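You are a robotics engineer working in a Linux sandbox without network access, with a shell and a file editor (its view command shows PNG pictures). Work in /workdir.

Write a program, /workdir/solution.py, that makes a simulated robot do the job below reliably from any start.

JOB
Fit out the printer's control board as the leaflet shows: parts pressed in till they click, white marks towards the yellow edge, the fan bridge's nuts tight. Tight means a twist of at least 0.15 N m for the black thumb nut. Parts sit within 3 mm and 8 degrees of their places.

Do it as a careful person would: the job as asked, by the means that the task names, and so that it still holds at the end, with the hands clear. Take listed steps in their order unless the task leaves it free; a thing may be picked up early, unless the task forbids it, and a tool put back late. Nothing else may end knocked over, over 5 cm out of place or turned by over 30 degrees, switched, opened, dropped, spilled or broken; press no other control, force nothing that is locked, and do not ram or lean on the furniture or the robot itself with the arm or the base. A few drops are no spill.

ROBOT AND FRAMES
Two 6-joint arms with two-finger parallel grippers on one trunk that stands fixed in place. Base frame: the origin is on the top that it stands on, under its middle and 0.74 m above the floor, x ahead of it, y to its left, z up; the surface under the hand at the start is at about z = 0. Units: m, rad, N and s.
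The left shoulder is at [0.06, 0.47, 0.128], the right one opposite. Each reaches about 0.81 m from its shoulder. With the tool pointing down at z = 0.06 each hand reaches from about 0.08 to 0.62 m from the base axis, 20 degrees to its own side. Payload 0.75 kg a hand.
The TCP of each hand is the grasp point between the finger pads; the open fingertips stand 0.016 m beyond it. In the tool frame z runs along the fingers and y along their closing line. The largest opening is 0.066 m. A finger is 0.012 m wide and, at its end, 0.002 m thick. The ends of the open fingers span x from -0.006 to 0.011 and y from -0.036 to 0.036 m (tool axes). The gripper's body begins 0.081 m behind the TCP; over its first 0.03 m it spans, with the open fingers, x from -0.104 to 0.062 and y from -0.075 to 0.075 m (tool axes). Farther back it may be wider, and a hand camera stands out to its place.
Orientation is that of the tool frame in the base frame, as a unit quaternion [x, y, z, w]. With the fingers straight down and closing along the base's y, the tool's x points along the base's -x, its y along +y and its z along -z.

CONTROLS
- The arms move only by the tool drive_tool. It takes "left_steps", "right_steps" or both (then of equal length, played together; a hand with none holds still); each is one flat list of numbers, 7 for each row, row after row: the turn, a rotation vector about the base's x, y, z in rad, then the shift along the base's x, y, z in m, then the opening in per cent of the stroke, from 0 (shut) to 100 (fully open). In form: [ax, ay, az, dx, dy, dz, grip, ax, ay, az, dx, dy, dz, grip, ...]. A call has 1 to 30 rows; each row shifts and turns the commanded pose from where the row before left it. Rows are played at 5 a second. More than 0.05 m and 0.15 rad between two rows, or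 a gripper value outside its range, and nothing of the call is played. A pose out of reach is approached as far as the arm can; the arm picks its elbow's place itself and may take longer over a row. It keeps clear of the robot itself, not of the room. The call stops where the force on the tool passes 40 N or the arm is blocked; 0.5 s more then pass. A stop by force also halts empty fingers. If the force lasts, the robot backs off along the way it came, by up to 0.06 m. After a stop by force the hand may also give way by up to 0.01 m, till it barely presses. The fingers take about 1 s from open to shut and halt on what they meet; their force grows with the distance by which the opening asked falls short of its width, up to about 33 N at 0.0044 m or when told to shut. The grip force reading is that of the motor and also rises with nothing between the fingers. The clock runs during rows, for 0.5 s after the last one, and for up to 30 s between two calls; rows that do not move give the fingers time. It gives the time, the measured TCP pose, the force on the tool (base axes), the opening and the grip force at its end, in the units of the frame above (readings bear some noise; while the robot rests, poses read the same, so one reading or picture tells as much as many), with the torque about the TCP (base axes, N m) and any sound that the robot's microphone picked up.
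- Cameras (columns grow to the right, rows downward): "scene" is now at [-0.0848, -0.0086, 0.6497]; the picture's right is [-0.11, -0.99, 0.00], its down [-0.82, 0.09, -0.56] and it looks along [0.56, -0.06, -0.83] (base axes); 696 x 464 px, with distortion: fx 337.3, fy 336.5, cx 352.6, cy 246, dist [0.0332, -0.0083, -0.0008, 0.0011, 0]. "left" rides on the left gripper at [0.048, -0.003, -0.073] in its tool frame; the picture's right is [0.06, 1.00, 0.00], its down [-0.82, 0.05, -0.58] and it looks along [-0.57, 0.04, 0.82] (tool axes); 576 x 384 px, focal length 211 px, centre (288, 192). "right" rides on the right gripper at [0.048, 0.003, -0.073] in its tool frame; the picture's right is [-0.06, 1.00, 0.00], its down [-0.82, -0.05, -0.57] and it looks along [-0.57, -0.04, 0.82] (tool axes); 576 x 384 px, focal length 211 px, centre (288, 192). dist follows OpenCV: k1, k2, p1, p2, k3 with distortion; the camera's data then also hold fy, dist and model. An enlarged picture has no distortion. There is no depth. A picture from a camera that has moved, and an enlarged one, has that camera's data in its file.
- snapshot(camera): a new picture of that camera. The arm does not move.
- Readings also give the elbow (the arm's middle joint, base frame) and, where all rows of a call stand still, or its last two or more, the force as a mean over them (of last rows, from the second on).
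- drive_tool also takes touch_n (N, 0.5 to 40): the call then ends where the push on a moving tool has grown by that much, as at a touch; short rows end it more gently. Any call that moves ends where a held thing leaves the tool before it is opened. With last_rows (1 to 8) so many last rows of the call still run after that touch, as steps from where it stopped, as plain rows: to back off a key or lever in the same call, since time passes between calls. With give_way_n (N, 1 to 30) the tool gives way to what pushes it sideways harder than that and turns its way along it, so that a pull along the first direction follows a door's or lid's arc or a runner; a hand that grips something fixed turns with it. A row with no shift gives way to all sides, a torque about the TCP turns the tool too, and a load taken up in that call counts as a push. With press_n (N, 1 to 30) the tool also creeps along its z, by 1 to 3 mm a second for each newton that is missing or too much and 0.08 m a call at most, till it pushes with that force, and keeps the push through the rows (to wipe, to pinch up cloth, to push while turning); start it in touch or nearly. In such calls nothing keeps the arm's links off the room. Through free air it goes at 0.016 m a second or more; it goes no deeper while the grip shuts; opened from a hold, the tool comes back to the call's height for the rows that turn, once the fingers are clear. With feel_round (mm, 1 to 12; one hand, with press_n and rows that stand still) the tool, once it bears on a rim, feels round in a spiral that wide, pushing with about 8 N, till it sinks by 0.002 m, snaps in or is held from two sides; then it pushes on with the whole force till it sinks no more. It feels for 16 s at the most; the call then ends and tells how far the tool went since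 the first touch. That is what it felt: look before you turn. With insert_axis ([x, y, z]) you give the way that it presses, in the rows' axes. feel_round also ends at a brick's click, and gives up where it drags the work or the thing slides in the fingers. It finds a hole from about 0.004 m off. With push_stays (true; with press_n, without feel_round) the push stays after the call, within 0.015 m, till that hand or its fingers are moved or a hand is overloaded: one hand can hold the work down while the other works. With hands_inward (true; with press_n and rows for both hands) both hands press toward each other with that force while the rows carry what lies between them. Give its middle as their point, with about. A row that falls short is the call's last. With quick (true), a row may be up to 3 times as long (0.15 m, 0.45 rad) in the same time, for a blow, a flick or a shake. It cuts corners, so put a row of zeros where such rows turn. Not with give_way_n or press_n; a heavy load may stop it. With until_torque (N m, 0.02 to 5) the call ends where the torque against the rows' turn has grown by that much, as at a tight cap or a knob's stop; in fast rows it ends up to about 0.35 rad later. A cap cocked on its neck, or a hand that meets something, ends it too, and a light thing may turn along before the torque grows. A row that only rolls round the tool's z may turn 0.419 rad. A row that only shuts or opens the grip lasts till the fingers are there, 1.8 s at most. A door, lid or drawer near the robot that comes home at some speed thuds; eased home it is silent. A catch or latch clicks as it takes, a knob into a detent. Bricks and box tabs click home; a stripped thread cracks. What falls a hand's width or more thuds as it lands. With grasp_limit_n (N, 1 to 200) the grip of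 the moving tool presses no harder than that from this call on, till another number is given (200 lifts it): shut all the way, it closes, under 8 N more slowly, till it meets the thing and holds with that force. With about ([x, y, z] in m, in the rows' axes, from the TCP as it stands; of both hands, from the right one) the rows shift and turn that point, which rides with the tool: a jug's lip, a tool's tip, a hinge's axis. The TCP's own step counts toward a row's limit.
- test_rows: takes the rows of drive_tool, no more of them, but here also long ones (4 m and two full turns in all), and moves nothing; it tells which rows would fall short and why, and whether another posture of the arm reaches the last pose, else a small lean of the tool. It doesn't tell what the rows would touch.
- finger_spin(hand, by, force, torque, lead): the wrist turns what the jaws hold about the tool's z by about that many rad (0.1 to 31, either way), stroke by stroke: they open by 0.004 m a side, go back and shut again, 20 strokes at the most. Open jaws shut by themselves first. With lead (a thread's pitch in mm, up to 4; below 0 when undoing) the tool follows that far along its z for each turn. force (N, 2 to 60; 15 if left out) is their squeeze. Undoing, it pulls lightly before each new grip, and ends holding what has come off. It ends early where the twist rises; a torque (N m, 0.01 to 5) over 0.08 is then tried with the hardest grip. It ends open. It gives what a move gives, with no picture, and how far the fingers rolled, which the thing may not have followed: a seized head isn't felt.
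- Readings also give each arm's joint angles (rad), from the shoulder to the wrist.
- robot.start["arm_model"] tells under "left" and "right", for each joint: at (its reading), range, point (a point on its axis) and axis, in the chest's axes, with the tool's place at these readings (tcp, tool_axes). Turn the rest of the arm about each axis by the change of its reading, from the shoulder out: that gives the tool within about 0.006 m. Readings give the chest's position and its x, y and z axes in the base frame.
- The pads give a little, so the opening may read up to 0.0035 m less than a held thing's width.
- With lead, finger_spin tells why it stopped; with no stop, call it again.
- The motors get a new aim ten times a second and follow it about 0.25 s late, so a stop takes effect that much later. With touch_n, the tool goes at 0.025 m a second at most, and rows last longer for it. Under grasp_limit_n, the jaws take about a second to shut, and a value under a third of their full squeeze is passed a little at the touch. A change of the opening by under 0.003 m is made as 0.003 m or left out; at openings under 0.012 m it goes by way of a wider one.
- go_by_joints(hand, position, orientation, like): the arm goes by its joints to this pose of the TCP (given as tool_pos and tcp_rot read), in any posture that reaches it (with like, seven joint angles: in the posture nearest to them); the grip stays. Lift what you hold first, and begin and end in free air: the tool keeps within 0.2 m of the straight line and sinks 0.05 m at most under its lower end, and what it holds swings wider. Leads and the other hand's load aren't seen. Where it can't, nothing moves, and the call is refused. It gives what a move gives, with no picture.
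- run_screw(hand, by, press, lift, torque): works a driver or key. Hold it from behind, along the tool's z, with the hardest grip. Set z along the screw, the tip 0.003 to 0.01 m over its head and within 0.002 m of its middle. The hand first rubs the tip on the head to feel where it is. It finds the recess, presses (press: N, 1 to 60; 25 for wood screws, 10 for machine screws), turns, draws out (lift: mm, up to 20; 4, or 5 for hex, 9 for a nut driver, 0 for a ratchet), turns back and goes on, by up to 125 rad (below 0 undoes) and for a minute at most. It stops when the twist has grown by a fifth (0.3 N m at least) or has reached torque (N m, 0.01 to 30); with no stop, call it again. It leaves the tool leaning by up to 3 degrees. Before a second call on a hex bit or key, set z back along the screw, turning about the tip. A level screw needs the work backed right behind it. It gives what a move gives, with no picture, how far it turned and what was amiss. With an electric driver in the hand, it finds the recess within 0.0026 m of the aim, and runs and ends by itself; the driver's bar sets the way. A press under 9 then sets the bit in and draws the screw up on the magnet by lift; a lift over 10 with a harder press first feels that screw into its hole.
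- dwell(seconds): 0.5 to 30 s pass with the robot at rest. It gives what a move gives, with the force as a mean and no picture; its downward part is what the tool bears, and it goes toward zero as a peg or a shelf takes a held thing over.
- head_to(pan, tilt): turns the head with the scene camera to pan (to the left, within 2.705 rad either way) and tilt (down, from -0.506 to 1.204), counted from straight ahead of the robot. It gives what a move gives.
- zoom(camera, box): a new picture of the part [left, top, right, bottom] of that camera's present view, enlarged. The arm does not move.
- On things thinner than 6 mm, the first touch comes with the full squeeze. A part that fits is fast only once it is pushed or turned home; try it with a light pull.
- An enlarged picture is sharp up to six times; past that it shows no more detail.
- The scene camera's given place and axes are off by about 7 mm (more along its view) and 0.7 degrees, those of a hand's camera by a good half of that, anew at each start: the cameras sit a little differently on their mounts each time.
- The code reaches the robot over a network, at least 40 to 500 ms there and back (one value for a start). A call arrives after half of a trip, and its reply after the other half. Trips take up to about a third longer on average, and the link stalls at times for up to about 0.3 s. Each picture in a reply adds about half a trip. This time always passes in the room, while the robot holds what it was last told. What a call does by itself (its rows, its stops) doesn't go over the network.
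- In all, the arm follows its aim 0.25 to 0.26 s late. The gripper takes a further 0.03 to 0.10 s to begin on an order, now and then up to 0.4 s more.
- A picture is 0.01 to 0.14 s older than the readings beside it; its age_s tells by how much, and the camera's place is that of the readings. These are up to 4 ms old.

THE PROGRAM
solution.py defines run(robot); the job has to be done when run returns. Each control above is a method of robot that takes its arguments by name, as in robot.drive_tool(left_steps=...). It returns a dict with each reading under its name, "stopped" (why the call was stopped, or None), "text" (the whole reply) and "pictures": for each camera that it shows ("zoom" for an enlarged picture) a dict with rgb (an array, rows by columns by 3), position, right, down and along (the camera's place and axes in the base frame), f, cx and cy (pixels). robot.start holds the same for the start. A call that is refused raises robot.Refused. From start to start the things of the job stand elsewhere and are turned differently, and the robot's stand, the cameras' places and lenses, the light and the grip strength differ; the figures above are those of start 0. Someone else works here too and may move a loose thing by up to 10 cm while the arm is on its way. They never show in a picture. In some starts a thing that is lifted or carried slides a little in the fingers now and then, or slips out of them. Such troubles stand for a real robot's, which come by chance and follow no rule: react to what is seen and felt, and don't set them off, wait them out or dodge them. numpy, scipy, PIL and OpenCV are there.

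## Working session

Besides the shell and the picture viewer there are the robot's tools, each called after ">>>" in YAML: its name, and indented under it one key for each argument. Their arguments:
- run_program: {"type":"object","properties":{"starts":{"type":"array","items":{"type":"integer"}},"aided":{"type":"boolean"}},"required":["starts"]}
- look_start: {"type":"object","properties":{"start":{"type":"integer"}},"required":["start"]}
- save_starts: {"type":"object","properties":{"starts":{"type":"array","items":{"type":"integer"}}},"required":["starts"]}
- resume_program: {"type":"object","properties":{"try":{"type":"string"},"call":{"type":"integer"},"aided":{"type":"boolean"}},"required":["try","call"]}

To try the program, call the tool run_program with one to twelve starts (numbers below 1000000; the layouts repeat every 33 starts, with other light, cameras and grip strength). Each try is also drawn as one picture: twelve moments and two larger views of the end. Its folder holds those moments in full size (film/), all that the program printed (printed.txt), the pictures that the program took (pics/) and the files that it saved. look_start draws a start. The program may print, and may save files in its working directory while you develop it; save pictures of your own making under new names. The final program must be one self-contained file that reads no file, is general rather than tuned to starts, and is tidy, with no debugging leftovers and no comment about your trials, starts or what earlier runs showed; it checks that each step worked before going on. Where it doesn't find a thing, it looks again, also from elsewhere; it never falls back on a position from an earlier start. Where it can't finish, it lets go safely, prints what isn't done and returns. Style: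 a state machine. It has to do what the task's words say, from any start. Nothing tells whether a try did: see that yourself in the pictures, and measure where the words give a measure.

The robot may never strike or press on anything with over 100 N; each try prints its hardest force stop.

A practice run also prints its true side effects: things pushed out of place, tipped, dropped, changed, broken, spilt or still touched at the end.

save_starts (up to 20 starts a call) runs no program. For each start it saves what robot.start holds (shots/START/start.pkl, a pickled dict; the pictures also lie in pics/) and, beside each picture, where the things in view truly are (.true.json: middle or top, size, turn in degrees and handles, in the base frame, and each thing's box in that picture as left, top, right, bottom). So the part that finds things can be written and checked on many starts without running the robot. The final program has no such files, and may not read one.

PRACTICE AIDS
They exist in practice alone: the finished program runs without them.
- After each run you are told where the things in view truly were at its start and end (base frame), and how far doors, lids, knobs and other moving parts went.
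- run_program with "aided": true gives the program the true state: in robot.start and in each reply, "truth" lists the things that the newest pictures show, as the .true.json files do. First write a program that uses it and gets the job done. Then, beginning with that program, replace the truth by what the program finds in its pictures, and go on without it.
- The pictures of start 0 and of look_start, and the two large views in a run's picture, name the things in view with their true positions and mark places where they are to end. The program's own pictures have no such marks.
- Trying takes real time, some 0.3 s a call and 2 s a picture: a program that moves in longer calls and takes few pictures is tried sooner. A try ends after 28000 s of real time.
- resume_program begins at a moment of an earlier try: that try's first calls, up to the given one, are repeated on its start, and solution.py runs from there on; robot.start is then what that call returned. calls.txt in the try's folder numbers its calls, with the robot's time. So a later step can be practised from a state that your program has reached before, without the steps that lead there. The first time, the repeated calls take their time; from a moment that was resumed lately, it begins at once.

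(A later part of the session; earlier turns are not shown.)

```bash
cd /workdir; for d in $(ls -d runs/012_*); do cut -c1-210 $d/log.txt; done
```

```text
[  10 #6]    track scene 6 BOARD e 0.90 c 0.94 seen 3147 moved [ 0.08 -0.62 -0.19] [ 0.52 -4.86  4.62] sd [0.07 0.06 0.04] [0.11 0.04 0.18]
[  10 #6] board [296.55  -1.95  60.08] [ 0.   -0.02 -0.18] sd [0.11 0.11 0.65 7.13 7.87 2.81]
[  10 #6] left [0. 0. 0. 0. 0. 0.] sd [1.43 1.15 1.43 2.86 2.86 2.86] mount [ 47.31  -3.06 -71.65] sd [0.4 0.4 0.4 3.  3.  3. ] [199. 165. 144.]
[  10 #6] right [0. 0. 0. 0. 0. 0.] sd [1.43 1.15 1.43 2.86 2.86 2.86] mount [ 47.82   2.76 -73.17] sd [0.4 0.4 0.4 3.  3.  3. ] [199. 200. 199.]
[  10 #6] sag [0. 0. 0. 0. 0. 0.] [0.   0.11 0.17 1.15 1.15 1.15] cpu 1.22254686
[  21 #10]    track left 10 BOARD e 0.73 c 0.65 seen 2612 moved [0.41 4.42 2.99] [-12.01  17.08  -1.02] sd [0.1  0.15 0.04] [0.09 0.09 0.11]
[  29 #12]    track left 12 BOARD e 0.77 c 0.89 seen 3255 moved [-0.1  -0.29  0.59] [3.46 2.05 3.38] sd [0.06 0.07 0.03] [0.06 0.12 0.17]
[  34 #14]    track left 14 BOARD e 0.71 c 0.89 seen 2881 moved [ 0.13  0.08 -0.1 ] [-0.28 -0.63 -0.53] sd [0.07 0.08 0.04] [0.06 0.19 0.17]
[  41 #16]    track left 16 BOARD e 0.71 c 0.92 seen 2773 moved [ 0.08  0.43 -0.17] [-0.16  0.31 -0.55] sd [0.12 0.14 0.06] [0.08 0.11 0.16]
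[  48 #18]    track left 18 BOARD e 0.81 c 0.95 seen 3341 moved [-0.07 -0.08 -0.12] [ 0.08 -1.12  1.66] sd [0.05 0.07 0.04] [0.12 0.09 0.16]
[  51 #20]    track left 20 BOARD e 0.74 c 0.89 seen 3168 moved [0.53 0.09 0.15] [ 0.2   2.29 -3.17] sd [0.07 0.08 0.03] [0.06 0.12 0.18]
[  60 #23]    track left 23 other e 0.83 c 0.96 seen 145 moved [0.08 0.13 0.25] [ 0.39  0.01 -0.56] sd [0.24 0.33 0.19] [0.11 0.06 0.17]
[  62 #25]    track left 25 other e 0.81 c 0.30 seen 122 moved [0.12 0.15 0.3 ] [0.01 0.05 0.25] sd [0.2  0.24 0.21] [0.13 0.04 0.31]
[  68 #28]    track right 28 BOARD e 0.73 c 0.64 seen 2579 moved [0.5  1.15 0.81] [-9.   -8.36  9.62] sd [0.11 0.16 0.07] [0.11 0.1  0.2 ]
[  74 #30]    track right 30 BOARD e 0.77 c 0.93 seen 2471 moved [-0.21  0.51  0.49] [-1.11 -1.15 -0.33] sd [0.12 0.16 0.07] [0.09 0.1  0.19]
[  81 #32]    track right 32 BOARD e 0.74 c 0.81 seen 3515 moved [-0.73  1.05  0.47] [-2.94 -4.65 -2.14] sd [0.07 0.1  0.04] [0.06 0.12 0.2 ]
[  84 #34]    track right 34 BOARD e 0.75 c 0.91 seen 2923 moved [0.26 0.39 0.18] [ 0.44 -1.38  1.43] sd [0.05 0.07 0.03] [0.05 0.15 0.15]
[  89 #36]    track right 36 BOARD e 0.78 c 0.92 seen 3467 moved [0.45 0.01 0.35] [-0.4   1.35  1.64] sd [0.09 0.09 0.06] [0.19 0.12 0.24]
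[  94 #38]    track right 38 BOARD e 0.75 c 0.86 seen 2327 moved [-0.   -0.13 -0.15] [-0.63 -0.79 -0.09] sd [0.15 0.22 0.07] [0.09 0.1  0.24]
[ 101 #41]    track right 41 other e 0.83 c 1.00 seen 151 moved [-0.23  0.18 -0.  ] [ 0.45 -0.62  0.14] sd [0.25 0.33 0.19] [0.11 0.06 0.16]
[ 103 #43]    track right 43 other e 0.80 c 0.72 seen 122 moved [-0.23  0.15 -0.13] [ 0.   -0.16  0.4 ] sd [0.2  0.24 0.22] [0.13 0.04 0.3 ]
[ 103 #43] board [292.12   0.37  62.09] [ 0.03  0.19 -0.35] sd [0.04 0.07 0.05 0.53 0.27 0.53]
[ 103 #43] left [-1.73  0.78 -0.29  3.89 -2.    0.81] sd [0.06 0.08 0.46 0.08 0.1  0.28] mount [ 46.86  -2.22 -70.04] sd [0.07 0.16 0.22 0.24 0.15 0.17] [257.64 192.41 159.45]
[ 103 #43] right [ 0.62  0.56  0.02 -1.46 -1.35  1.25] sd [0.06 0.1  0.47 0.09 0.11 0.28] mount [ 48.13   2.26 -68.69] sd [0.07 0.16 0.22 0.26 0.15 0.17] [254.69 250.23 243.29]
[ 103 #43] sag [ 0.   -0.02 -0.05 -0.35 -0.3  -0.37] [0.   0.01 0.12 0.15 0.26 0.99] cpu 4.18628077
[ 109 #46]    track left 46 BOARD e 0.71 c 0.89 seen 2877 moved [0.09 0.08 0.05] [ 0.43  0.14 -0.27] sd [0.06 0.07 0.03] [0.05 0.13 0.12]
[ 111 #48]    track left 48 BOARD e 0.67 c 0.88 seen 3040 moved [-0.04  0.04  0.03] [ 0.1 -0.3 -0.3] sd [0.06 0.07 0.04] [0.06 0.14 0.14]
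[ 114 #50]    track left 50 BOARD e 0.71 c 0.93 seen 2904 moved [-0.1   0.02  0.14] [ 0.91 -0.24  0.76] sd [0.06 0.09 0.03] [0.05 0.17 0.17]
[ 119 #52]    track left 52 BOARD e 0.76 c 0.95 seen 3146 moved [-0.11 -0.05  0.04] [ 0.78 -0.44 -0.02] sd [0.07 0.09 0.03] [0.06 0.11 0.14]
[ 121 #54]    track left 54 BOARD e 0.77 c 0.95 seen 3359 moved [-0.11 -0.07  0.05] [ 0.71 -0.39  0.53] sd [0.07 0.09 0.03] [0.07 0.09 0.16]
[ 124 #56]    track left 56 BOARD e 0.69 c 0.96 seen 3348 moved [-0.18  0.03 -0.12] [-0.61 -1.44  0.63] sd [0.09 0.12 0.05] [0.16 0.15 0.26]
[ 131 #59]    track left 59 other e 0.82 c 0.90 seen 151 moved [0.15 0.14 0.09] [0.08 0.06 0.1 ] sd [0.25 0.32 0.18] [0.11 0.06 0.17]
[ 132 #61]    track left 61 other e 0.81 c 0.29 seen 122 moved [0.18 0.13 0.21] [-0.07  0.08  0.5 ] sd [0.19 0.23 0.2 ] [0.13 0.04 0.3 ]
[ 141 #65]    track right 65 BOARD e 0.81 c 0.96 seen 3330 moved [-0.01  0.13  0.2 ] [-0.94 -0.62 -0.92] sd [0.06 0.07 0.04] [0.08 0.07 0.11]
[ 144 #67]    track right 67 BOARD e 0.79 c 0.96 seen 3327 moved [ 0.03 -0.06 -0.01] [ 0.39 -0.49  0.57] sd [0.06 0.06 0.04] [0.13 0.12 0.17]
[ 148 #69]    track right 69 BOARD e 0.78 c 0.93 seen 3142 moved [-0.26  0.14  0.17] [-1.33 -0.34 -1.77] sd [0.05 0.07 0.03] [0.06 0.13 0.15]
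[ 152 #71]    track right 71 BOARD e 0.74 c 0.76 seen 2817 moved [-0.01  0.08 -0.03] [-0.12  0.34 -0.02] sd [0.08 0.11 0.05] [0.07 0.13 0.16]
[ 154 #73]    track right 73 BOARD e 0.75 c 0.79 seen 3033 moved [-0.    0.02  0.07] [-0.36  0.28 -0.19] sd [0.08 0.1  0.05] [0.08 0.11 0.15]
[ 157 #75]    track right 75 BOARD e 0.76 c 0.79 seen 3212 moved [0.1  0.08 0.12] [-0.56  0.51  0.12] sd [0.07 0.09 0.04] [0.07 0.13 0.16]
[ 164 #78]    track right 78 other e 0.82 c 1.00 seen 149 moved [-0.25  0.17  0.02] [ 0.18 -0.09 -0.08] sd [0.26 0.34 0.2 ] [0.11 0.06 0.16]
[ 166 #80]    track right 80 other e 0.81 c 0.61 seen 123 moved [-0.22  0.16 -0.11] [-0.33 -0.12  1.05] sd [0.18 0.24 0.2 ] [0.14 0.05 0.31]
[ 166 #80] board [292.36   0.31  62.28] [ 0.    0.21 -0.31] sd [0.03 0.05 0.03 0.35 0.2  0.34]
[ 166 #80] left [-1.71  0.8  -0.15  3.87 -1.98  0.88] sd [0.04 0.06 0.31 0.06 0.07 0.22] mount [ 46.85  -2.29 -70.11] sd [0.05 0.13 0.17 0.19 0.1  0.12] [270.31 219.56 186.58]
[ 166 #80] right [ 0.54  0.68 -0.03 -1.48 -1.25  1.19] sd [0.04 0.06 0.32 0.06 0.07 0.22] mount [ 48.1    2.28 -68.69] sd [0.04 0.13 0.17 0.2  0.09 0.12] [256.94 251.96 245.31]
[ 166 #80] sag [ 0.   -0.03 -0.09 -0.3  -0.15 -0.72] [0.   0.01 0.08 0.1  0.16 0.89] cpu 7.002574664
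[ 178 #87] -1.1 2.0 -0.4 (0.2) | -0.9 -0.6 -0.8 (0.2) | 0.3 0.6 1.4 (0.1) | -0.7 -0.1 -0.6 (0.2) | 0.5 -0.3 -0.2 (0.4) | 0.1 -0.4 -0.1 (0.5)
[ 189 #94] -2.2 -0.7 -0.6 (0.2) | -0.4 1.0 -1.3 (0.2) | 0.9 -1.9 0.6 (0.5) | 0.9 0.5 1.2 (0.4) | -0.6 -0.7 -0.6 (0.2) | -0.1 0.9 -1.1 (0.3)
[ 199 #101] -0.1 0.5 0.7 (0.5) | 0.2 -0.4 -0.7 (0.3) | 0.2 -0.4 0.3 (0.3) | -1.0 -0.0 -0.3 (0.4) | -0.6 -0.7 0.1 (0.4) | -0.7 -0.5 -1.1 (0.3)
[ 208 #108] -1.1 1.3 1.0 (0.4) | -0.4 -0.6 -0.2 (0.4) | 0.6 0.6 -0.2 (0.3) | 0.9 0.3 0.6 (0.3) | -0.1 -0.3 0.4 (0.4) | -0.5 0.1 -1.1 (0.4)
[ 219 #115] -0.5 -0.6 1.0 (0.3) | -0.1 -0.7 0.2 (0.3) | 0.7 0.6 -1.2 (0.4) | -0.6 -1.3 0.0 (0.3) | 0.3 0.6 -0.5 (0.2) | -0.3 -0.6 -0.2 (0.1)
[ 229 #122] -1.0 1.6 -0.8 (0.4) | 0.2 0.4 -1.2 (0.2) | 1.1 -0.5 0.1 (0.3) | -0.5 -0.3 0.4 (0.1) | -0.1 0.2 0.5 (0.4) | 0.1 -0.3 0.5 (0.3)
[ 241 #129] 0.7 0.6 -0.4 (0.5) | -0.9 -0.1 -0.4 (0.5) | 0.8 0.7 0.2 (0.2) | 0.0 -0.3 0.8 (0.3) | 0.2 0.1 0.4 (0.4) | 0.0 -1.3 1.1 (0.6)
[ 251 #136] -1.4 -0.7 0.3 (0.2) | 0.1 0.1 -0.5 (0.1) | 0.0 -0.2 0.4 (0.5) | 0.3 0.1 0.1 (0.4) | 1.0 0.9 0.1 (0.2) | 0.4 -0.7 0.1 (0.5)
[   7 #6]    track scene 6 BOARD e 0.88 c 0.95 seen 3292 moved [ 0.35  0.47 -0.4 ] [ 10.79 -11.45  -9.71] sd [0.06 0.06 0.04] [0.21 0.09 0.31]
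[   7 #6] board [ 339.14 -198.12   59.36] [ 0.01  0.01 -0.38] sd [0.11 0.11 0.64 7.28 8.03 2.81]
[   7 #6] left [0. 0. 0. 0. 0. 0.] sd [1.43 1.15 1.43 2.86 2.86 2.86] mount [ 47.76  -3.06 -71.85] sd [0.4 0.4 0.4 3.  3.  3. ] [186. 163. 151.]
[   7 #6] right [0. 0. 0. 0. 0. 0.] sd [1.43 1.15 1.43 2.86 2.86 2.86] mount [ 47.44   2.86 -73.45] sd [0.4 0.4 0.4 3.  3.  3. ] [187. 190. 184.]
[   7 #6] sag [0. 0. 0. 0. 0. 0.] [0.   0.11 0.17 1.15 1.15 1.15] cpu 1.234193288
[  14 #9]    track left 9 BOARD e 0.72 c 0.85 seen 2811 moved [ 3.62 -6.91 -0.59] [ 10.12  -5.89 -22.56] sd [0.07 0.08 0.05] [0.09 0.11 0.14]
[  21 #11]    track left 11 BOARD e 0.77 c 0.93 seen 3158 moved [-0.19  0.45  0.09] [-3.38 -1.37 -3.73] sd [0.08 0.09 0.04] [0.1  0.09 0.17]
[  26 #13]    track left 13 BOARD e 0.74 c 0.94 seen 2914 moved [ 0.12 -0.01  1.22] [5.23 1.56 3.25] sd [0.06 0.08 0.04] [0.05 0.18 0.17]
[  34 #16]    track left 16 BOARD e 0.72 c 0.93 seen 3040 moved [-0.38 -0.36 -0.02] [ 2.88 -0.13  2.62] sd [0.1  0.13 0.05] [0.11 0.15 0.24]
[  37 #18]    track left 18 BOARD e 0.69 c 0.89 seen 3043 moved [-0.05  0.01  0.32] [ 0.56  0.52 -0.3 ] sd [0.08 0.1  0.04] [0.06 0.19 0.22]
[  41 #20]    track left 20 BOARD e 0.80 c 0.91 seen 3499 moved [-0.19  0.12 -0.18] [-1.65 -1.17  0.71] sd [0.06 0.08 0.03] [0.08 0.13 0.2 ]
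[  50 #24]    track left 24 other e 0.81 c 0.83 seen 146 moved [ 0.03  0.13 -0.03] [ 1.03  0.06 -2.19] sd [0.24 0.34 0.19] [0.12 0.06 0.18]
[  52 #26]    track left 26 other e 0.79 c 0.51 seen 118 moved [0.   0.17 0.11] [ 0.27  0.04 -0.19] sd [0.21 0.25 0.22] [0.13 0.04 0.31]
[  56 #29]    track right 29 BOARD e 0.80 c 0.48 seen 2770 moved [0.61 0.98 4.83] [1.25 6.35 3.03] sd [0.08 0.12 0.03] [0.06 0.08 0.09]
[  61 #31]    track right 31 BOARD e 0.73 c 0.68 seen 2976 moved [-0.1  -0.32 -0.42] [7.47 6.04 3.65] sd [0.08 0.11 0.05] [0.08 0.12 0.16]
[  65 #33]    track right 33 BOARD e 0.75 c 0.90 seen 2948 moved [-1.13  0.64 -0.48] [ 1.38 -7.28 -2.5 ] sd [0.16 0.15 0.07] [0.09 0.11 0.22]
[  67 #35]    track right 35 BOARD e 0.72 c 0.92 seen 3045 moved [-0.36  0.28 -0.08] [ 0.5   0.17 -0.01] sd [0.11 0.13 0.08] [0.18 0.09 0.19]
[  71 #37]    track right 37 BOARD e 0.76 c 0.91 seen 2956 moved [-0.28  0.33 -0.1 ] [-0.58 -1.09 -0.98] sd [0.09 0.11 0.07] [0.09 0.09 0.12]
[  76 #39]    track right 39 BOARD e 0.77 c 0.92 seen 3160 moved [0.06 0.23 0.14] [0.   1.13 0.05] sd [0.11 0.11 0.08] [0.21 0.09 0.22]
[  82 #42]    track right 42 other e 0.83 c 0.93 seen 137 moved [-0.15  0.1   0.1 ] [ 0.85 -0.26 -4.26] sd [0.25 0.35 0.18] [0.11 0.06 0.18]
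[  83 #44]    track right 44 other e 0.81 c 0.72 seen 120 moved [-0.08  0.32 -0.14] [ 0.24  0.06 -0.5 ] sd [0.2  0.22 0.19] [0.12 0.04 0.32]
[  83 #44] board [ 340.7  -200.31   63.64] [0.1  0.05 0.48] sd [0.05 0.07 0.05 0.45 0.41 0.61]
[  83 #44] left [ 2.7  -0.9   0.19 -6.86  1.5  -1.88] sd [0.05 0.13 0.52 0.11 0.14 0.29] mount [ 46.34  -4.94 -73.38] sd [0.06 0.16 0.22 0.25 0.15 0.18] [240.97 219.41 201.88]
[  83 #44] right [ 0.31  0.09 -0.   -0.99 -0.49  4.38] sd [0.08 0.11 0.45 0.09 0.13 0.29] mount [ 43.71   2.46 -73.5 ] sd [0.08 0.17 0.22 0.25 0.17 0.18] [205.56 204.23 193.22]
[  83 #44] sag [ 0.    0.02 -0.05 -0.29  0.11 -0.09] [0.   0.02 0.12 0.17 0.34 0.93] cpu 3.999229763
[  89 #47]    track left 47 BOARD e 0.76 c 0.88 seen 2896 moved [0.23 0.   0.44] [1.27 0.35 0.87] sd [0.06 0.07 0.03] [0.04 0.1  0.1 ]
[  92 #49]    track left 49 BOARD e 0.70 c 0.89 seen 2766 moved [-0.01 -0.12  0.07] [-0.16 -0.6   0.89] sd [0.08 0.1  0.04] [0.06 0.15 0.15]
[  95 #51]    track left 51 BOARD e 0.74 c 0.87 seen 2436 moved [-0.18 -0.22  0.04] [ 1.06 -1.16  0.68] sd [0.12 0.14 0.06] [0.07 0.11 0.17]
[  98 #53]    track left 53 BOARD e 0.69 c 0.87 seen 2477 moved [-0.09 -0.06 -0.02] [ 0.92 -0.79 -0.23] sd [0.17 0.2  0.06] [0.09 0.12 0.27]
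[ 101 #55]    track left 55 BOARD e 0.81 c 0.82 seen 3053 moved [-0.02 -0.16 -0.14] [ 0.6  -1.05 -0.07] sd [0.08 0.1  0.04] [0.06 0.07 0.16]
[ 103 #57]    track left 57 BOARD e 0.71 c 0.85 seen 3447 moved [-0.2  -0.48 -0.33] [ 1.86 -2.44  2.81] sd [0.1  0.15 0.04] [0.08 0.13 0.29]
[ 110 #60]    track left 60 other e 0.80 c 0.85 seen 153 moved [ 0.07  0.12 -0.01] [ 0.12 -0.07 -0.3 ] sd [0.23 0.32 0.18] [0.12 0.06 0.18]
[ 112 #62]    track left 62 other e 0.80 c 0.29 seen 117 moved [0.04 0.15 0.11] [ 0.01 -0.02  0.1 ] sd [0.2  0.25 0.19] [0.13 0.05 0.32]
[ 115 #65]    track right 65 BOARD e 0.72 c 0.84 seen 2997 moved [-0.13 -0.54  0.  ] [ 0.11 -0.42 -0.06] sd [0.06 0.09 0.03] [0.05 0.13 0.15]
[ 119 #67]    track right 67 BOARD e 0.75 c 0.89 seen 2522 moved [0.03 0.1  0.05] [-1.22  0.69  0.16] sd [0.11 0.13 0.06] [0.08 0.12 0.19]
[ 124 #69]    track right 69 BOARD e 0.77 c 0.94 seen 2697 moved [-0.02  0.36 -0.16] [-0.88  0.55 -1.53] sd [0.08 0.11 0.04] [0.07 0.08 0.15]
[ 126 #71]    track right 71 BOARD e 0.81 c 0.93 seen 3146 moved [-0.01  0.35 -0.06] [-0.76  0.47 -1.13] sd [0.05 0.08 0.03] [0.05 0.06 0.11]
[ 128 #73]    track right 73 BOARD e 0.76 c 0.90 seen 2913 moved [-0.01  0.11 -0.11] [-0.7  -0.07 -0.62] sd [0.06 0.08 0.04] [0.06 0.07 0.12]
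[ 132 #75]    track right 75 BOARD e 0.81 c 0.94 seen 3187 moved [ 0.14  0.14 -0.06] [-0.49  0.88  0.04] sd [0.06 0.07 0.05] [0.12 0.05 0.12]
[ 139 #78]    track right 78 other e 0.81 c 0.98 seen 149 moved [-0.1   0.23  0.05] [ 0.02  0.03 -0.23] sd [0.23 0.33 0.17] [0.11 0.06 0.18]
[ 141 #80]    track right 80 other e 0.81 c 0.85 seen 121 moved [-0.13  0.36 -0.12] [-0.12  0.02  0.38] sd [0.2  0.22 0.2 ] [0.13 0.04 0.32]
[ 141 #80] board [ 340.55 -199.89   64.44] [ 0.17 -0.01  0.45] sd [0.04 0.05 0.04 0.33 0.27 0.43]
[ 141 #80] left [ 2.69 -0.77  0.67 -6.89  1.78 -1.8 ] sd [0.04 0.1  0.36 0.08 0.1  0.23] mount [ 46.24  -4.78 -73.44] sd [0.04 0.13 0.17 0.19 0.1  0.13] [242.36 228.01 209.96]
[ 141 #80] right [ 0.39  0.12  0.48 -1.09 -0.45  4.51] sd [0.05 0.07 0.32 0.05 0.08 0.22] mount [ 43.59   2.38 -73.72] sd [0.05 0.13 0.17 0.18 0.11 0.12] [243.49 240.61 225.25]
[ 141 #80] sag [ 0.   -0.01 -0.18 -0.37  0.05 -1.02] [0.   0.01 0.09 0.12 0.21 0.77] cpu 6.735455485
[ 150 #87] -0.8 0.2 0.3 (0.1) | 0.2 0.3 -1.0 (0.3) | -0.3 -0.2 0.8 (0.3) | 0.5 -0.5 -0.7 (0.2) | 0.4 -1.3 0.2 (0.3) | -1.1 1.4 -0.4 (0.6)
[ 159 #94] 0.7 0.7 1.8 (0.1) | -0.3 -1.0 -0.2 (0.2) | -0.5 1.2 -0.5 (0.2) | -0.4 0.3 -1.0 (0.2) | 0.7 -1.1 0.1 (0.1) | -0.2 -0.8 1.3 (0.2)
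[ 167 #101] 0.6 -0.1 0.9 (0.4) | 0.3 -0.8 0.5 (0.4) | -1.4 1.3 -1.2 (0.5) | 0.7 -1.1 0.5 (0.5) | -0.8 0.7 -0.8 (0.5) | -0.2 -0.4 -0.2 (0.2)
[ 176 #108] 2.2 0.6 2.9 (0.5) | -0.3 -0.0 -1.4 (0.6) | 0.2 1.8 0.0 (0.3) | -0.9 -0.0 -1.4 (0.3) | 1.1 -0.2 0.9 (0.2) | -0.3 -0.2 0.5 (0.2)
[ 185 #115] 1.5 -0.2 1.7 (0.2) | 0.4 0.2 0.2 (0.1) | -0.5 0.5 -0.6 (0.2) | -0.4 -0.2 -0.6 (0.1) | -0.0 0.2 -0.3 (0.4) | 0.1 0.1 -0.2 (0.4)
[ 195 #122] -0.5 0.2 -0.2 (0.3) | -0.2 0.0 -1.1 (0.4) | 0.6 0.6 0.1 (0.4) | -0.3 -0.1 0.8 (0.1) | 0.2 -0.4 0.5 (0.4) | -0.2 1.5 -0.7 (0.3)
[ 204 #129] 0.9 -0.0 1.9 (0.5) | 0.6 0.1 -0.7 (0.1) | -1.1 -0.1 -0.8 (0.4) | -1.6 0.4 -0.7 (0.6) | 0.6 0.0 -0.2 (0.4) | 0.5 0.6 0.0 (0.2)
[ 213 #136] 0.9 -0.6 0.6 (0.4) | -0.0 0.0 -0.7 (0.2) | 0.0 0.7 -0.1 (0.4) | -0.6 -0.2 0.2 (0.3) | 1.0 -0.0 0.3 (0.4) | -1.3 -0.4 -0.0 (0.6)
```

```bash
cd /workdir && wc -l src/*.py dev/*.py
```

```text
   113 src/10_geometry.py
   145 src/20_shapes.py
   363 src/30_vision.py
   155 src/35_things.py
    79 src/40_kinematics.py
   165 src/50_rig.py
    73 src/55_calibration.py
   109 src/60_room.py
   122 src/70_survey.py
    31 dev/basic.py
     4 dev/build.py
    36 dev/cal1.py
   134 dev/core0.py
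    35 dev/debug.py
    40 dev/fitboard.py
    11 dev/fitboard2.py
    19 dev/fitboard3.py
     9 dev/fitboard4.py
    24 dev/fitfinger.py
    23 dev/fitparts.py
    19 dev/fitparts2.py
    12 dev/lib.py
   123 dev/models.py
    13 dev/mont.py
    22 dev/x1.py
  1879 total
```

```bash
cd /workdir && cat src/10_geometry.py src/20_shapes.py src/35_things.py
```

```text
"""Fits out the printer's control board as its leaflet shows.

Every part is found in the pictures by matching a solid model of it, picked up as it lies, passed
from hand to hand till it is held from its top, steered over its socket by the hand's camera and
pressed home. Lengths are in mm, angles in rad; a pose is a 4 x 4 matrix.
"""
import itertools
import os
from dataclasses import dataclass, field

os.environ.setdefault("OPENBLAS_NUM_THREADS", "1")

import cv2
import numpy as np
from scipy.spatial import ConvexHull
from scipy.spatial.transform import Rotation

cv2.setNumThreads(1)
RANDOM = np.random.default_rng(0)
X, Y, Z = np.eye(3)
DEG = np.pi / 180


# ---------------------------------------------------------------------------------------------
# Geometry
# ---------------------------------------------------------------------------------------------

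def turn(vector):
    """Rotation matrix of a rotation vector."""
    return cv2.Rodrigues(np.asarray(vector, float))[0]


def turn_vector(R):
    """Rotation vector of a rotation matrix."""
    return Rotation.from_matrix(R).as_rotvec()


def angle_between(A, B):
    """Angle between the orientations of two poses."""
    return float(np.arccos(np.clip((np.sum(A[:3, :3] * B[:3, :3]) - 1) / 2, -1, 1)))


def pose(R=None, at=(0, 0, 0)):
    T = np.eye(4)
    if R is not None:
        T[:3, :3] = R
    T[:3, 3] = at
    return T


def shift(by):
    return pose(None, by)


def inverse(T):
    return pose(T[:3, :3].T, -T[:3, :3].T @ T[:3, 3])


def carry(T, points):
    """The points, moved by the pose."""
    return np.asarray(points, float) @ T[:3, :3].T + T[:3, 3]


def nudge(step, pivot):
    """Pose that turns by step[:3] about the pivot and shifts by step[3:]."""
    R = turn(step[:3])
    return pose(R, pivot - R @ pivot + step[3:])


def gap(A, B, point=(0, 0, 0)):
    """Turn and shift that take pose A to pose B, the shift taken at a point that rides on them."""
    return np.r_[turn_vector(B[:3, :3] @ A[:3, :3].T), carry(B, point) - carry(A, point)]


def lever(arm):
    """Matrix that takes a turn and shift at one point to the turn and shift at a point `arm` away from it."""
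    M = np.eye(6)
    M[3:, :3] = np.cross(arm, np.eye(3))
    return M


def twice(R):
    """A rotation, applied to both the turn and the shift of a small move."""
    return np.kron(np.eye(2), R[:3, :3])


def unit(v):
    v = np.asarray(v, float)
    return v / (np.linalg.norm(v, axis=-1, keepdims=True) + 1e-12)


def norm(v):
    return float(np.linalg.norm(v))


def frame(z, y):
    """Orientation with this z axis, and its y axis as near to y as can be."""
    z = unit(z)
    x = unit(np.cross(y, z))
    return np.c_[x, np.cross(z, x), z]


def facing(z):
    """Some orientation with this z axis."""
    return frame(z, X if abs(unit(z)[0]) < 0.8 else Y)


def align(a, b):
    """Smallest rotation that takes direction a to direction b."""
    axis = np.cross(unit(a), unit(b))
    return turn(unit(axis) * np.arctan2(norm(axis), unit(a) @ unit(b)))


# ---------------------------------------------------------------------------------------------
# Solid models
# ---------------------------------------------------------------------------------------------

# Hue in degrees, its spread, and the saturation from which the colour counts.
HUES = {"red": (0, 12, 0.36), "orange": (21, 9, 0.56), "gold": (44, 10, 0.5), "green": (130, 13, 0.36),
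        "board": (146, 16, 0.33), "teal": (182, 11, 0.48), "blue": (216, 15, 0.42), "purple": (272, 22, 0.33)}
COLOURS = list(HUES) + ["black", "white", "metal"]


def block(x, y, z, colour, rounding=0.0):
    """A box; each of x, y, z is a (from, to) pair, or a width about zero."""
    spans = [(-s / 2, s / 2) if np.isscalar(s) else s for s in (x, y, z)]
    return np.array(list(itertools.product(*spans)), float), colour, rounding


def about(middle, width):
    return middle - width / 2, middle + width / 2


def column(x, y, radius, z, colour, sides=12, phase=0.0):
    angles = phase + np.arange(sides) * 2 * np.pi / sides
    return np.array([[x + radius * np.cos(a), y + radius * np.sin(a), h] for a in angles for h in z]), colour, 0.0


@dataclass
class Sight:
    """What an eye sees of a shape: points on its edges and points on its faces."""
    edge: np.ndarray
    tangent: np.ndarray
    edge_weight: np.ndarray
    face: np.ndarray
    colour: np.ndarray
    face_area: float
    index: np.ndarray


class Shape:
    """A union of convex solids, each given as (corners, colour, radius of its edges)."""

    def __init__(self, solids, spacing=1.0):
        self.solids, self.spacing = solids, spacing
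        planes, self.first, colours, samples, offset = [], [], [], [], 0
        for corners, colour, rounding in solids:
            faces = ConvexHull(corners).equations
            faces = faces[np.unique(np.round(faces, 5), axis=0, return_index=True)[1]]
            on = np.abs(corners @ faces[:, :3].T + faces[:, 3]) < 1e-4
            for a, b in itertools.combinations(range(len(faces)), 2):
                ends = np.flatnonzero(on[:, a] & on[:, b])
                if len(ends) == 2:
                    n = int(norm(corners[ends[0]] - corners[ends[1]]) / spacing + 0.45)
                    samples += [(*(ends + offset), len(planes) + a, len(planes) + b, (k + 0.5) / n, rounding)
                                for k in range(n)]
            self.first.append(len(planes))
            planes += list(faces)
            colours += [COLOURS.index(colour)] * len(faces)
            offset += len(corners)
        samples = np.array(samples)
        self.planes, self.plane_colour = np.array(planes), np.array(colours)
        self.owner = np.repeat(np.arange(len(solids)), np.diff(self.first + [len(planes)]))
        self.corners = np.vstack([solid[0] for solid in solids])
        self.ends, self.sides = samples[:, :2].astype(int), samples[:, 2:4].astype(int)
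        self.share, self.rounding = samples[:, 4:5], samples[:, 5]
        start, end = self.corners[self.ends[:, 0]], self.corners[self.ends[:, 1]]
        self.points, self.tangents = start + self.share * (end - start), unit(end - start)
        self.hull = self.corners[ConvexHull(self.corners).vertices]
        self.low, self.high = self.hull.min(0), self.hull.max(0)
        self.middle = (self.low + self.high) / 2
        self.radius = float(np.linalg.norm(self.hull - self.middle, axis=1).max())
        self.templates = {}
        spans = list(zip(self.first, self.first[1:] + [len(planes)]))
        self.spans, most = spans, max(b - a for a, b in spans)
        self.walls = np.array([self.planes[np.resize(np.arange(a, b), most)] for a, b in spans], "f").transpose(1, 0, 2)

    def distance(self, points):
        """How far points lie outside the shape, at least; below zero they are inside."""
        flat = np.reshape(points, (-1, 3)).astype("f")
        heights = self.walls[..., :3] @ flat.T + self.walls[..., 3:]
        return heights.max(0).min(0).reshape(np.shape(points)[:-1])

    def cast(self, eye, rays):
        """For rays from the eye: how many ray lengths away they hit, and which plane (-1: none)."""
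        slope = self.planes[:, :3].astype("f") @ rays.T.astype("f")
        slope[slope == 0] = 1e-9
        t = -(self.planes[:, :3] @ eye + self.planes[:, 3]).astype("f")[:, None] / slope
        entering = slope < 0
        t_in, t_out = np.where(entering, t, -np.inf), np.where(entering, np.inf, t)
        enter = np.array([t_in[a:b].max(0) for a, b in self.spans])
        leave = np.array([t_out[a:b].min(0) for a, b in self.spans])
        enter[(enter >= leave) | (enter <= 0)] = np.inf
        depth = enter.min(0)
        hit = (t_in == depth) & (self.owner[:, None] == enter.argmin(0))
        return depth, np.where(np.isfinite(depth), hit.argmax(0), -1)

    def sight(self, eye, rays, area, wanted=None, most=700):
        """Visible edge points and, where the rays hit, face points; `wanted` filters both."""
        towards = self.points - eye
        distance = np.linalg.norm(towards, axis=1)
        towards /= distance[:, None]
        na, nb = self.planes[self.sides[:, 0], :3], self.planes[self.sides[:, 1], :3]
        front_a, front_b = (na * towards).sum(1) < 0, (nb * towards).sum(1) < 0
        outline = front_a != front_b
        length = np.sqrt(np.maximum(0, 1 - (self.tangents * towards).sum(1) ** 2))
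        k = np.flatnonzero((front_a | front_b) & (outline | ((na * nb).sum(1) < 0.8)) & (length > 0.3))
        if wanted is not None:
            k = k[wanted(self.points[k])]
        thinning = max(1.0, len(k) / most)
        k = k[(np.arange(int(len(k) / thinning)) * thinning).astype(int)]
        out = (na + nb)[k]
        across = unit(np.cross(self.tangents[k], towards[k]))
        across *= np.sign((out * across).sum(1) + 1e-9)[:, None]
        probes = [(self.points[k] + side * across - eye) / distance[k, None] for side in (-0.12, 0.12)]
        depth, plane = self.cast(eye, np.vstack(probes + [rays]))
        n = len(k)
        inner, outer, hit = plane[:n], plane[n:2 * n], plane[2 * n:] >= 0
        own = self.owner[self.sides[k, 0]]
        seen = np.minimum(depth[:n], depth[n:2 * n]) > distance[k] - 1.0
        seen &= ((inner >= 0) & (self.owner[inner] == own)) | ((outer >= 0) & (self.owner[outer] == own))
        alike = (inner >= 0) & (outer >= 0) & (self.plane_colour[inner] == self.plane_colour[outer])
        seen &= ~(alike & ((self.planes[inner, :3] * self.planes[outer, :3]).sum(1) > 0.9))
        inset = np.where(outline[k, None], (np.maximum((out * across).sum(1), 1) - 1)[:, None] * across, 0.29 * out)
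        edge = self.points[k] - self.rounding[k, None] * inset
        weight = np.where(alike, 0.45, 1.0) * length[k] * self.spacing * thinning
        face, colour = eye + rays[hit] * depth[2 * n:][hit, None], self.plane_colour[plane[2 * n:][hit]]
        if wanted is not None and len(face):
            keep = wanted(face)
            face, colour = face[keep], colour[keep]
        return Sight(edge[seen], self.tangents[k][seen], weight[seen], face, colour, area, k[seen])

    def rays_from(self, eye, count):
        """A grid of about `count` rays over the shape, and the area that each stands for."""
        R = facing(self.middle - eye)
        distance = norm(self.middle - eye)
        local = (self.hull - eye) @ R
        spread = local[:, :2] / local[:, 2:] * distance
        return ray_grid(spread.min(0), spread.max(0), distance, count, R)


def ray_grid(low, high, distance, count, R):
    """Rays through a rectangle at this distance along R's z axis, on a staggered grid."""
    k = np.arange(count) + 0.5
    grid = low + np.c_[k / count, (k * 0.6180339887) % 1] * (high - low)
    return unit(np.c_[grid, np.full(count, distance)]) @ R.T, float(np.prod(high - low)) / count


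# ---------------------------------------------------------------------------------------------
# The things of the job, as the leaflet shows them
# ---------------------------------------------------------------------------------------------
# The board's frame has its origin in the middle of its top, x away from the yellow edge and y to the left.
# A part's frame is parallel to that when the part is fitted, with its origin on the socket's mouth.

HALF_TURN = pose(turn(np.pi * Z))


@dataclass
class Grip:
    """Two parallel faces to pinch: the closing axis, and the box between them."""
    axis: int
    low: tuple
    high: tuple
    cost: float = 0.0


@dataclass(eq=False)
class Kind:
    name: str
    colour: str
    shape: Shape        # how it looks
    body: Shape         # the room that it takes
    grips: list
    symmetry: list
    top: tuple = None   # where a fingertip presses it home

    @property
    def stem(self):
        """How far it reaches into its socket."""
        return -self.shape.low[2]


def header(axis, count, apart):
    """Two rows of pins along the x or y axis, each in a black strip."""
    def oriented(along, across, z, colour):
        return block(*((along, across) if axis == 0 else (across, along)), z, colour)

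    solids = []
    for row in (-apart / 2, apart / 2):
        solids.append(oriented(2.54 * count - 0.05, about(row, 2.4), (0, 2.4), "black"))
        solids += [oriented(about(2.54 * (k - (count - 1) / 2), 0.64), about(row, 0.64), (-6.05, 0), "gold")
                   for k in range(count)]
    return solids


def driver(colour):
    card, sink = block(21.45, 15.45, (2.4, 4.1), colour, 0.3), (-4.15, 9.75)
    looks = [card, block(sink, 12.9, (4.1, 6.5), colour), block((-10, -6.6), 8.8, (4.1, 5.25), "white")]
    looks += [block(sink, about(3.567 * (k - 1.5), 2.2), (6.5, 16.9), colour) for k in range(4)]
    body = [block(21.45, 15.45, (0, 4.1), colour), block(sink, 12.9, (4.1, 16.9), colour),
            block(18.5, 13.4, (-6.05, 0), colour)]
    grips = [Grip(1, (-4.15, -6.45, 7), (9.75, 6.45, 16.9)), Grip(0, (-4.15, -6.45, 7), (9.75, 6.45, 16.9), 0.3),
             Grip(0, (-10.7, -7.7, 0.5), (10.7, 7.7, 4.1), 0.2), Grip(1, (-10.7, -7.7, 0.5), (10.7, 7.7, 4.1), 0.2)]
    return Kind(f"{colour} driver", colour, Shape(looks + header(0, 8, 12.7), 0.8), Shape(body, 2), grips,
                [np.eye(4)], (1, 0, 16.9))


def module(name, colour, length, pins, fittings):
    looks = [block(20.6, length, (2.4, 4), colour, 0.3), block((-7.2, -3.8), 16, (4, 5.5), "white")]
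    body = [block(20.6, length, (0, 4), colour), block(12, 11, (4, 7), colour),
            block(15.9, 2.54 * pins - 1.9, (-6.05, 0), colour)]
    box = (-10.3, -length / 2, 0.5), (10.3, length / 2, 4)
    return Kind(name, colour, Shape(looks + fittings + header(1, pins, 15.24), 0.8), Shape(body, 2),
                [Grip(0, *box), Grip(1, *box, 0.2)], [np.eye(4)], (0, 0, 7))


def relay():
    case = block(16, 22, (0, 24), "black", 0.9)
    blades = [block(7, about(y, 1), (-8.3, 0), "gold") for y in (-6.1, 6.1)]
    box = (-8, -11, 0), (8, 11, 24)
    return Kind("relay", "black", Shape([case] + blades, 0.8), Shape([case, block(7, 13.2, (-8.3, 0), "gold")], 2),
                [Grip(0, *box), Grip(1, *box)], [np.eye(4), HALF_TURN], (0, 0, 24))


def fuse(name, colour):
    looks = [block(18.5, 4.5, (0, 10.8), colour, 0.5), block(19, 5.2, (10.8, 12.3), colour, 0.4)]
    looks += [block(about(x, 5.1), 0.7, (-6.5, 0), "metal") for x in (-4.6, 4.6)]
    body = [block(18.5, 4.5, (0, 12.3), colour), block(14.3, 0.7, (-6.5, 0), colour)]
    box = (-9.25, -2.25, 0), (9.25, 2.25, 12.3)
    return Kind(f"{name} fuse", colour, Shape(looks, 0.8), Shape(body, 2), [Grip(0, *box), Grip(1, *box)],
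                [np.eye(4), HALF_TURN], (0, 0, 12.3))


def terminal_block(colour, ways):
    width = 7.6 * ways - 0.2
    body = [block(12.8, width, (0, 14.9), colour, 0.6), block(6.9, width - 4, (-8, 0), colour, 0.5)]
    looks = [block((-6.3, -3.9), width - 2.6, (14.9, 16), "white")]
    looks += [column(2, 7.6 * (k - (ways - 1) / 2), 2.4, (14.8, 15), "metal", 10) for k in range(ways)]
    box = (-6.4, -width / 2, 0), (6.4, width / 2, 14.9)
    return Kind(f"{colour} terminal block", colour, Shape(body + looks, 0.8), Shape(body, 2),
                [Grip(0, *box), Grip(1, *box)], [np.eye(4)], (0, 0, 14.9))


DRIVERS = {colour: driver(colour) for colour in ("blue", "gold", "red")}
PROCESSOR = module("processor", "blue", 43.6, 16, [block(11.8, 10.8, (4, 7.05), "black"),
                                                   block(8.4, (14.5, 21.3), (4, 7.05), "metal", 0.3),
                                                   block(8.6, about(-14, 3.5), (4, 6.1), "metal", 0.5)])
WIRELESS = module("wireless module", "purple", 25.8, 9, [block(12, 11, (4, 7), "metal", 0.3)])
RELAY = relay()
FUSES = [fuse("red", "red"), fuse("blue", "blue"), fuse("yellow", "gold")]
GREEN_BLOCK, ORANGE_BLOCK = terminal_block("green", 2), terminal_block("orange", 3)

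BOARD_HEIGHT = 60.0
POSTS = [np.array([44.0, y, 33.0]) for y in (95, -95)]


def board_shapes():
    """The board as it looks, and the room that it takes on its power supply."""
    def socket(x, y, depth, width, height, colour):
        return block(about(x, depth), about(y, width), (0, height), colour)

    sockets = [socket(44, 32 * k + row, 22.24, 4.85, 8.34, colour) for row in (-6.35, 6.35)
               for k, colour in zip(range(2, -3, -1), ("blue", "blue", "gold", "gold", "red"))]
    sockets += [socket(row, y, 4.75, length, 7.91, "black") for row in (-7.6, 7.6) for y, length in ((48, 42.35), (-3, 24.58))]
    sockets += [socket(0, y, 18, 24, 9.67, "white") for y in (-44, -81)] + [socket(0, 92, 12.43, 6.7, 8.64, "metal")]
    sockets += [socket(-44, y, 20.82, 7.51, 8.59, "black") for y in (90, 68, 46)]
    sockets += [socket(-44, y, 11.48, width, 9.13, "black") for y, width in ((16, 15.74), (-13, 15.74), (-47, 23.34), (-84, 23.34))]
    posts = [solid for x, y, top in POSTS for solid in (column(x, y, 6, (0, top), "metal", 6),
                                                        column(x, y, 2.96, (top, 45), "metal", 16))]
    plate = [block((-61.1, 69.7), 211.8, (-2.5, 0), "board"), block((-61.1, 71.5), 217.6, (-5, -2.49), "black"),
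             block((-68.4, -61.1), 217.6, (-9.7, 0), "gold")]
    supply = block((-68.4, 71.5), 217.6, (-BOARD_HEIGHT, 0), "metal")
    return Shape(plate + sockets + posts, 2), Shape([supply] + sockets + posts, 3)


BOARD, BOARD_BODY = board_shapes()


# ---------------------------------------------------------------------------------------------
# The gripper
# ---------------------------------------------------------------------------------------------

TIP = np.array([3.2, 0.0, 16.0])  # middle of the fingertips, in the tool's frame
FULL_OPENING = 66.0


def finger(side):
    """One finger of the shut gripper, as two solids between sections (z, x from, x to, y from, y to)."""
    tip, waist = (16, -1.8, 8.2, 0, 1.6), (-24, -16.2, 16.7, 4.05, 18.8)
    rear = [waist, (-45, -24, 29, 6, 28), (-54, -27, 31, 7, 28), (-63, -24, 26, 7.9, 28)]
    return [(np.array([[x, side * y, z] for z, *span in sections for x in span[:2] for y in span[2:]], float), "black", 0.0)
            for sections in ([tip, waist], rear)]


FINGERS = {side: Shape(finger(side), 2) for side in (-1, 1)}
PALM = Shape([block((-22, 24), 150, (-111, -80), "black"), block((-22, 24), 122, (-80, -63), "black"),
              block((22, 70), 22, (-94, -68), "black"), block((-112, -22), 50, (-150, -92), "black"),
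              block((-30, 26), 72, (-200, -111), "black")], 8)


def finger_places(opening):
    """Both fingers with their poses in the tool's frame."""
    return [(shape, shift(side * opening / 2 * Y)) for side, shape in FINGERS.items()]
```

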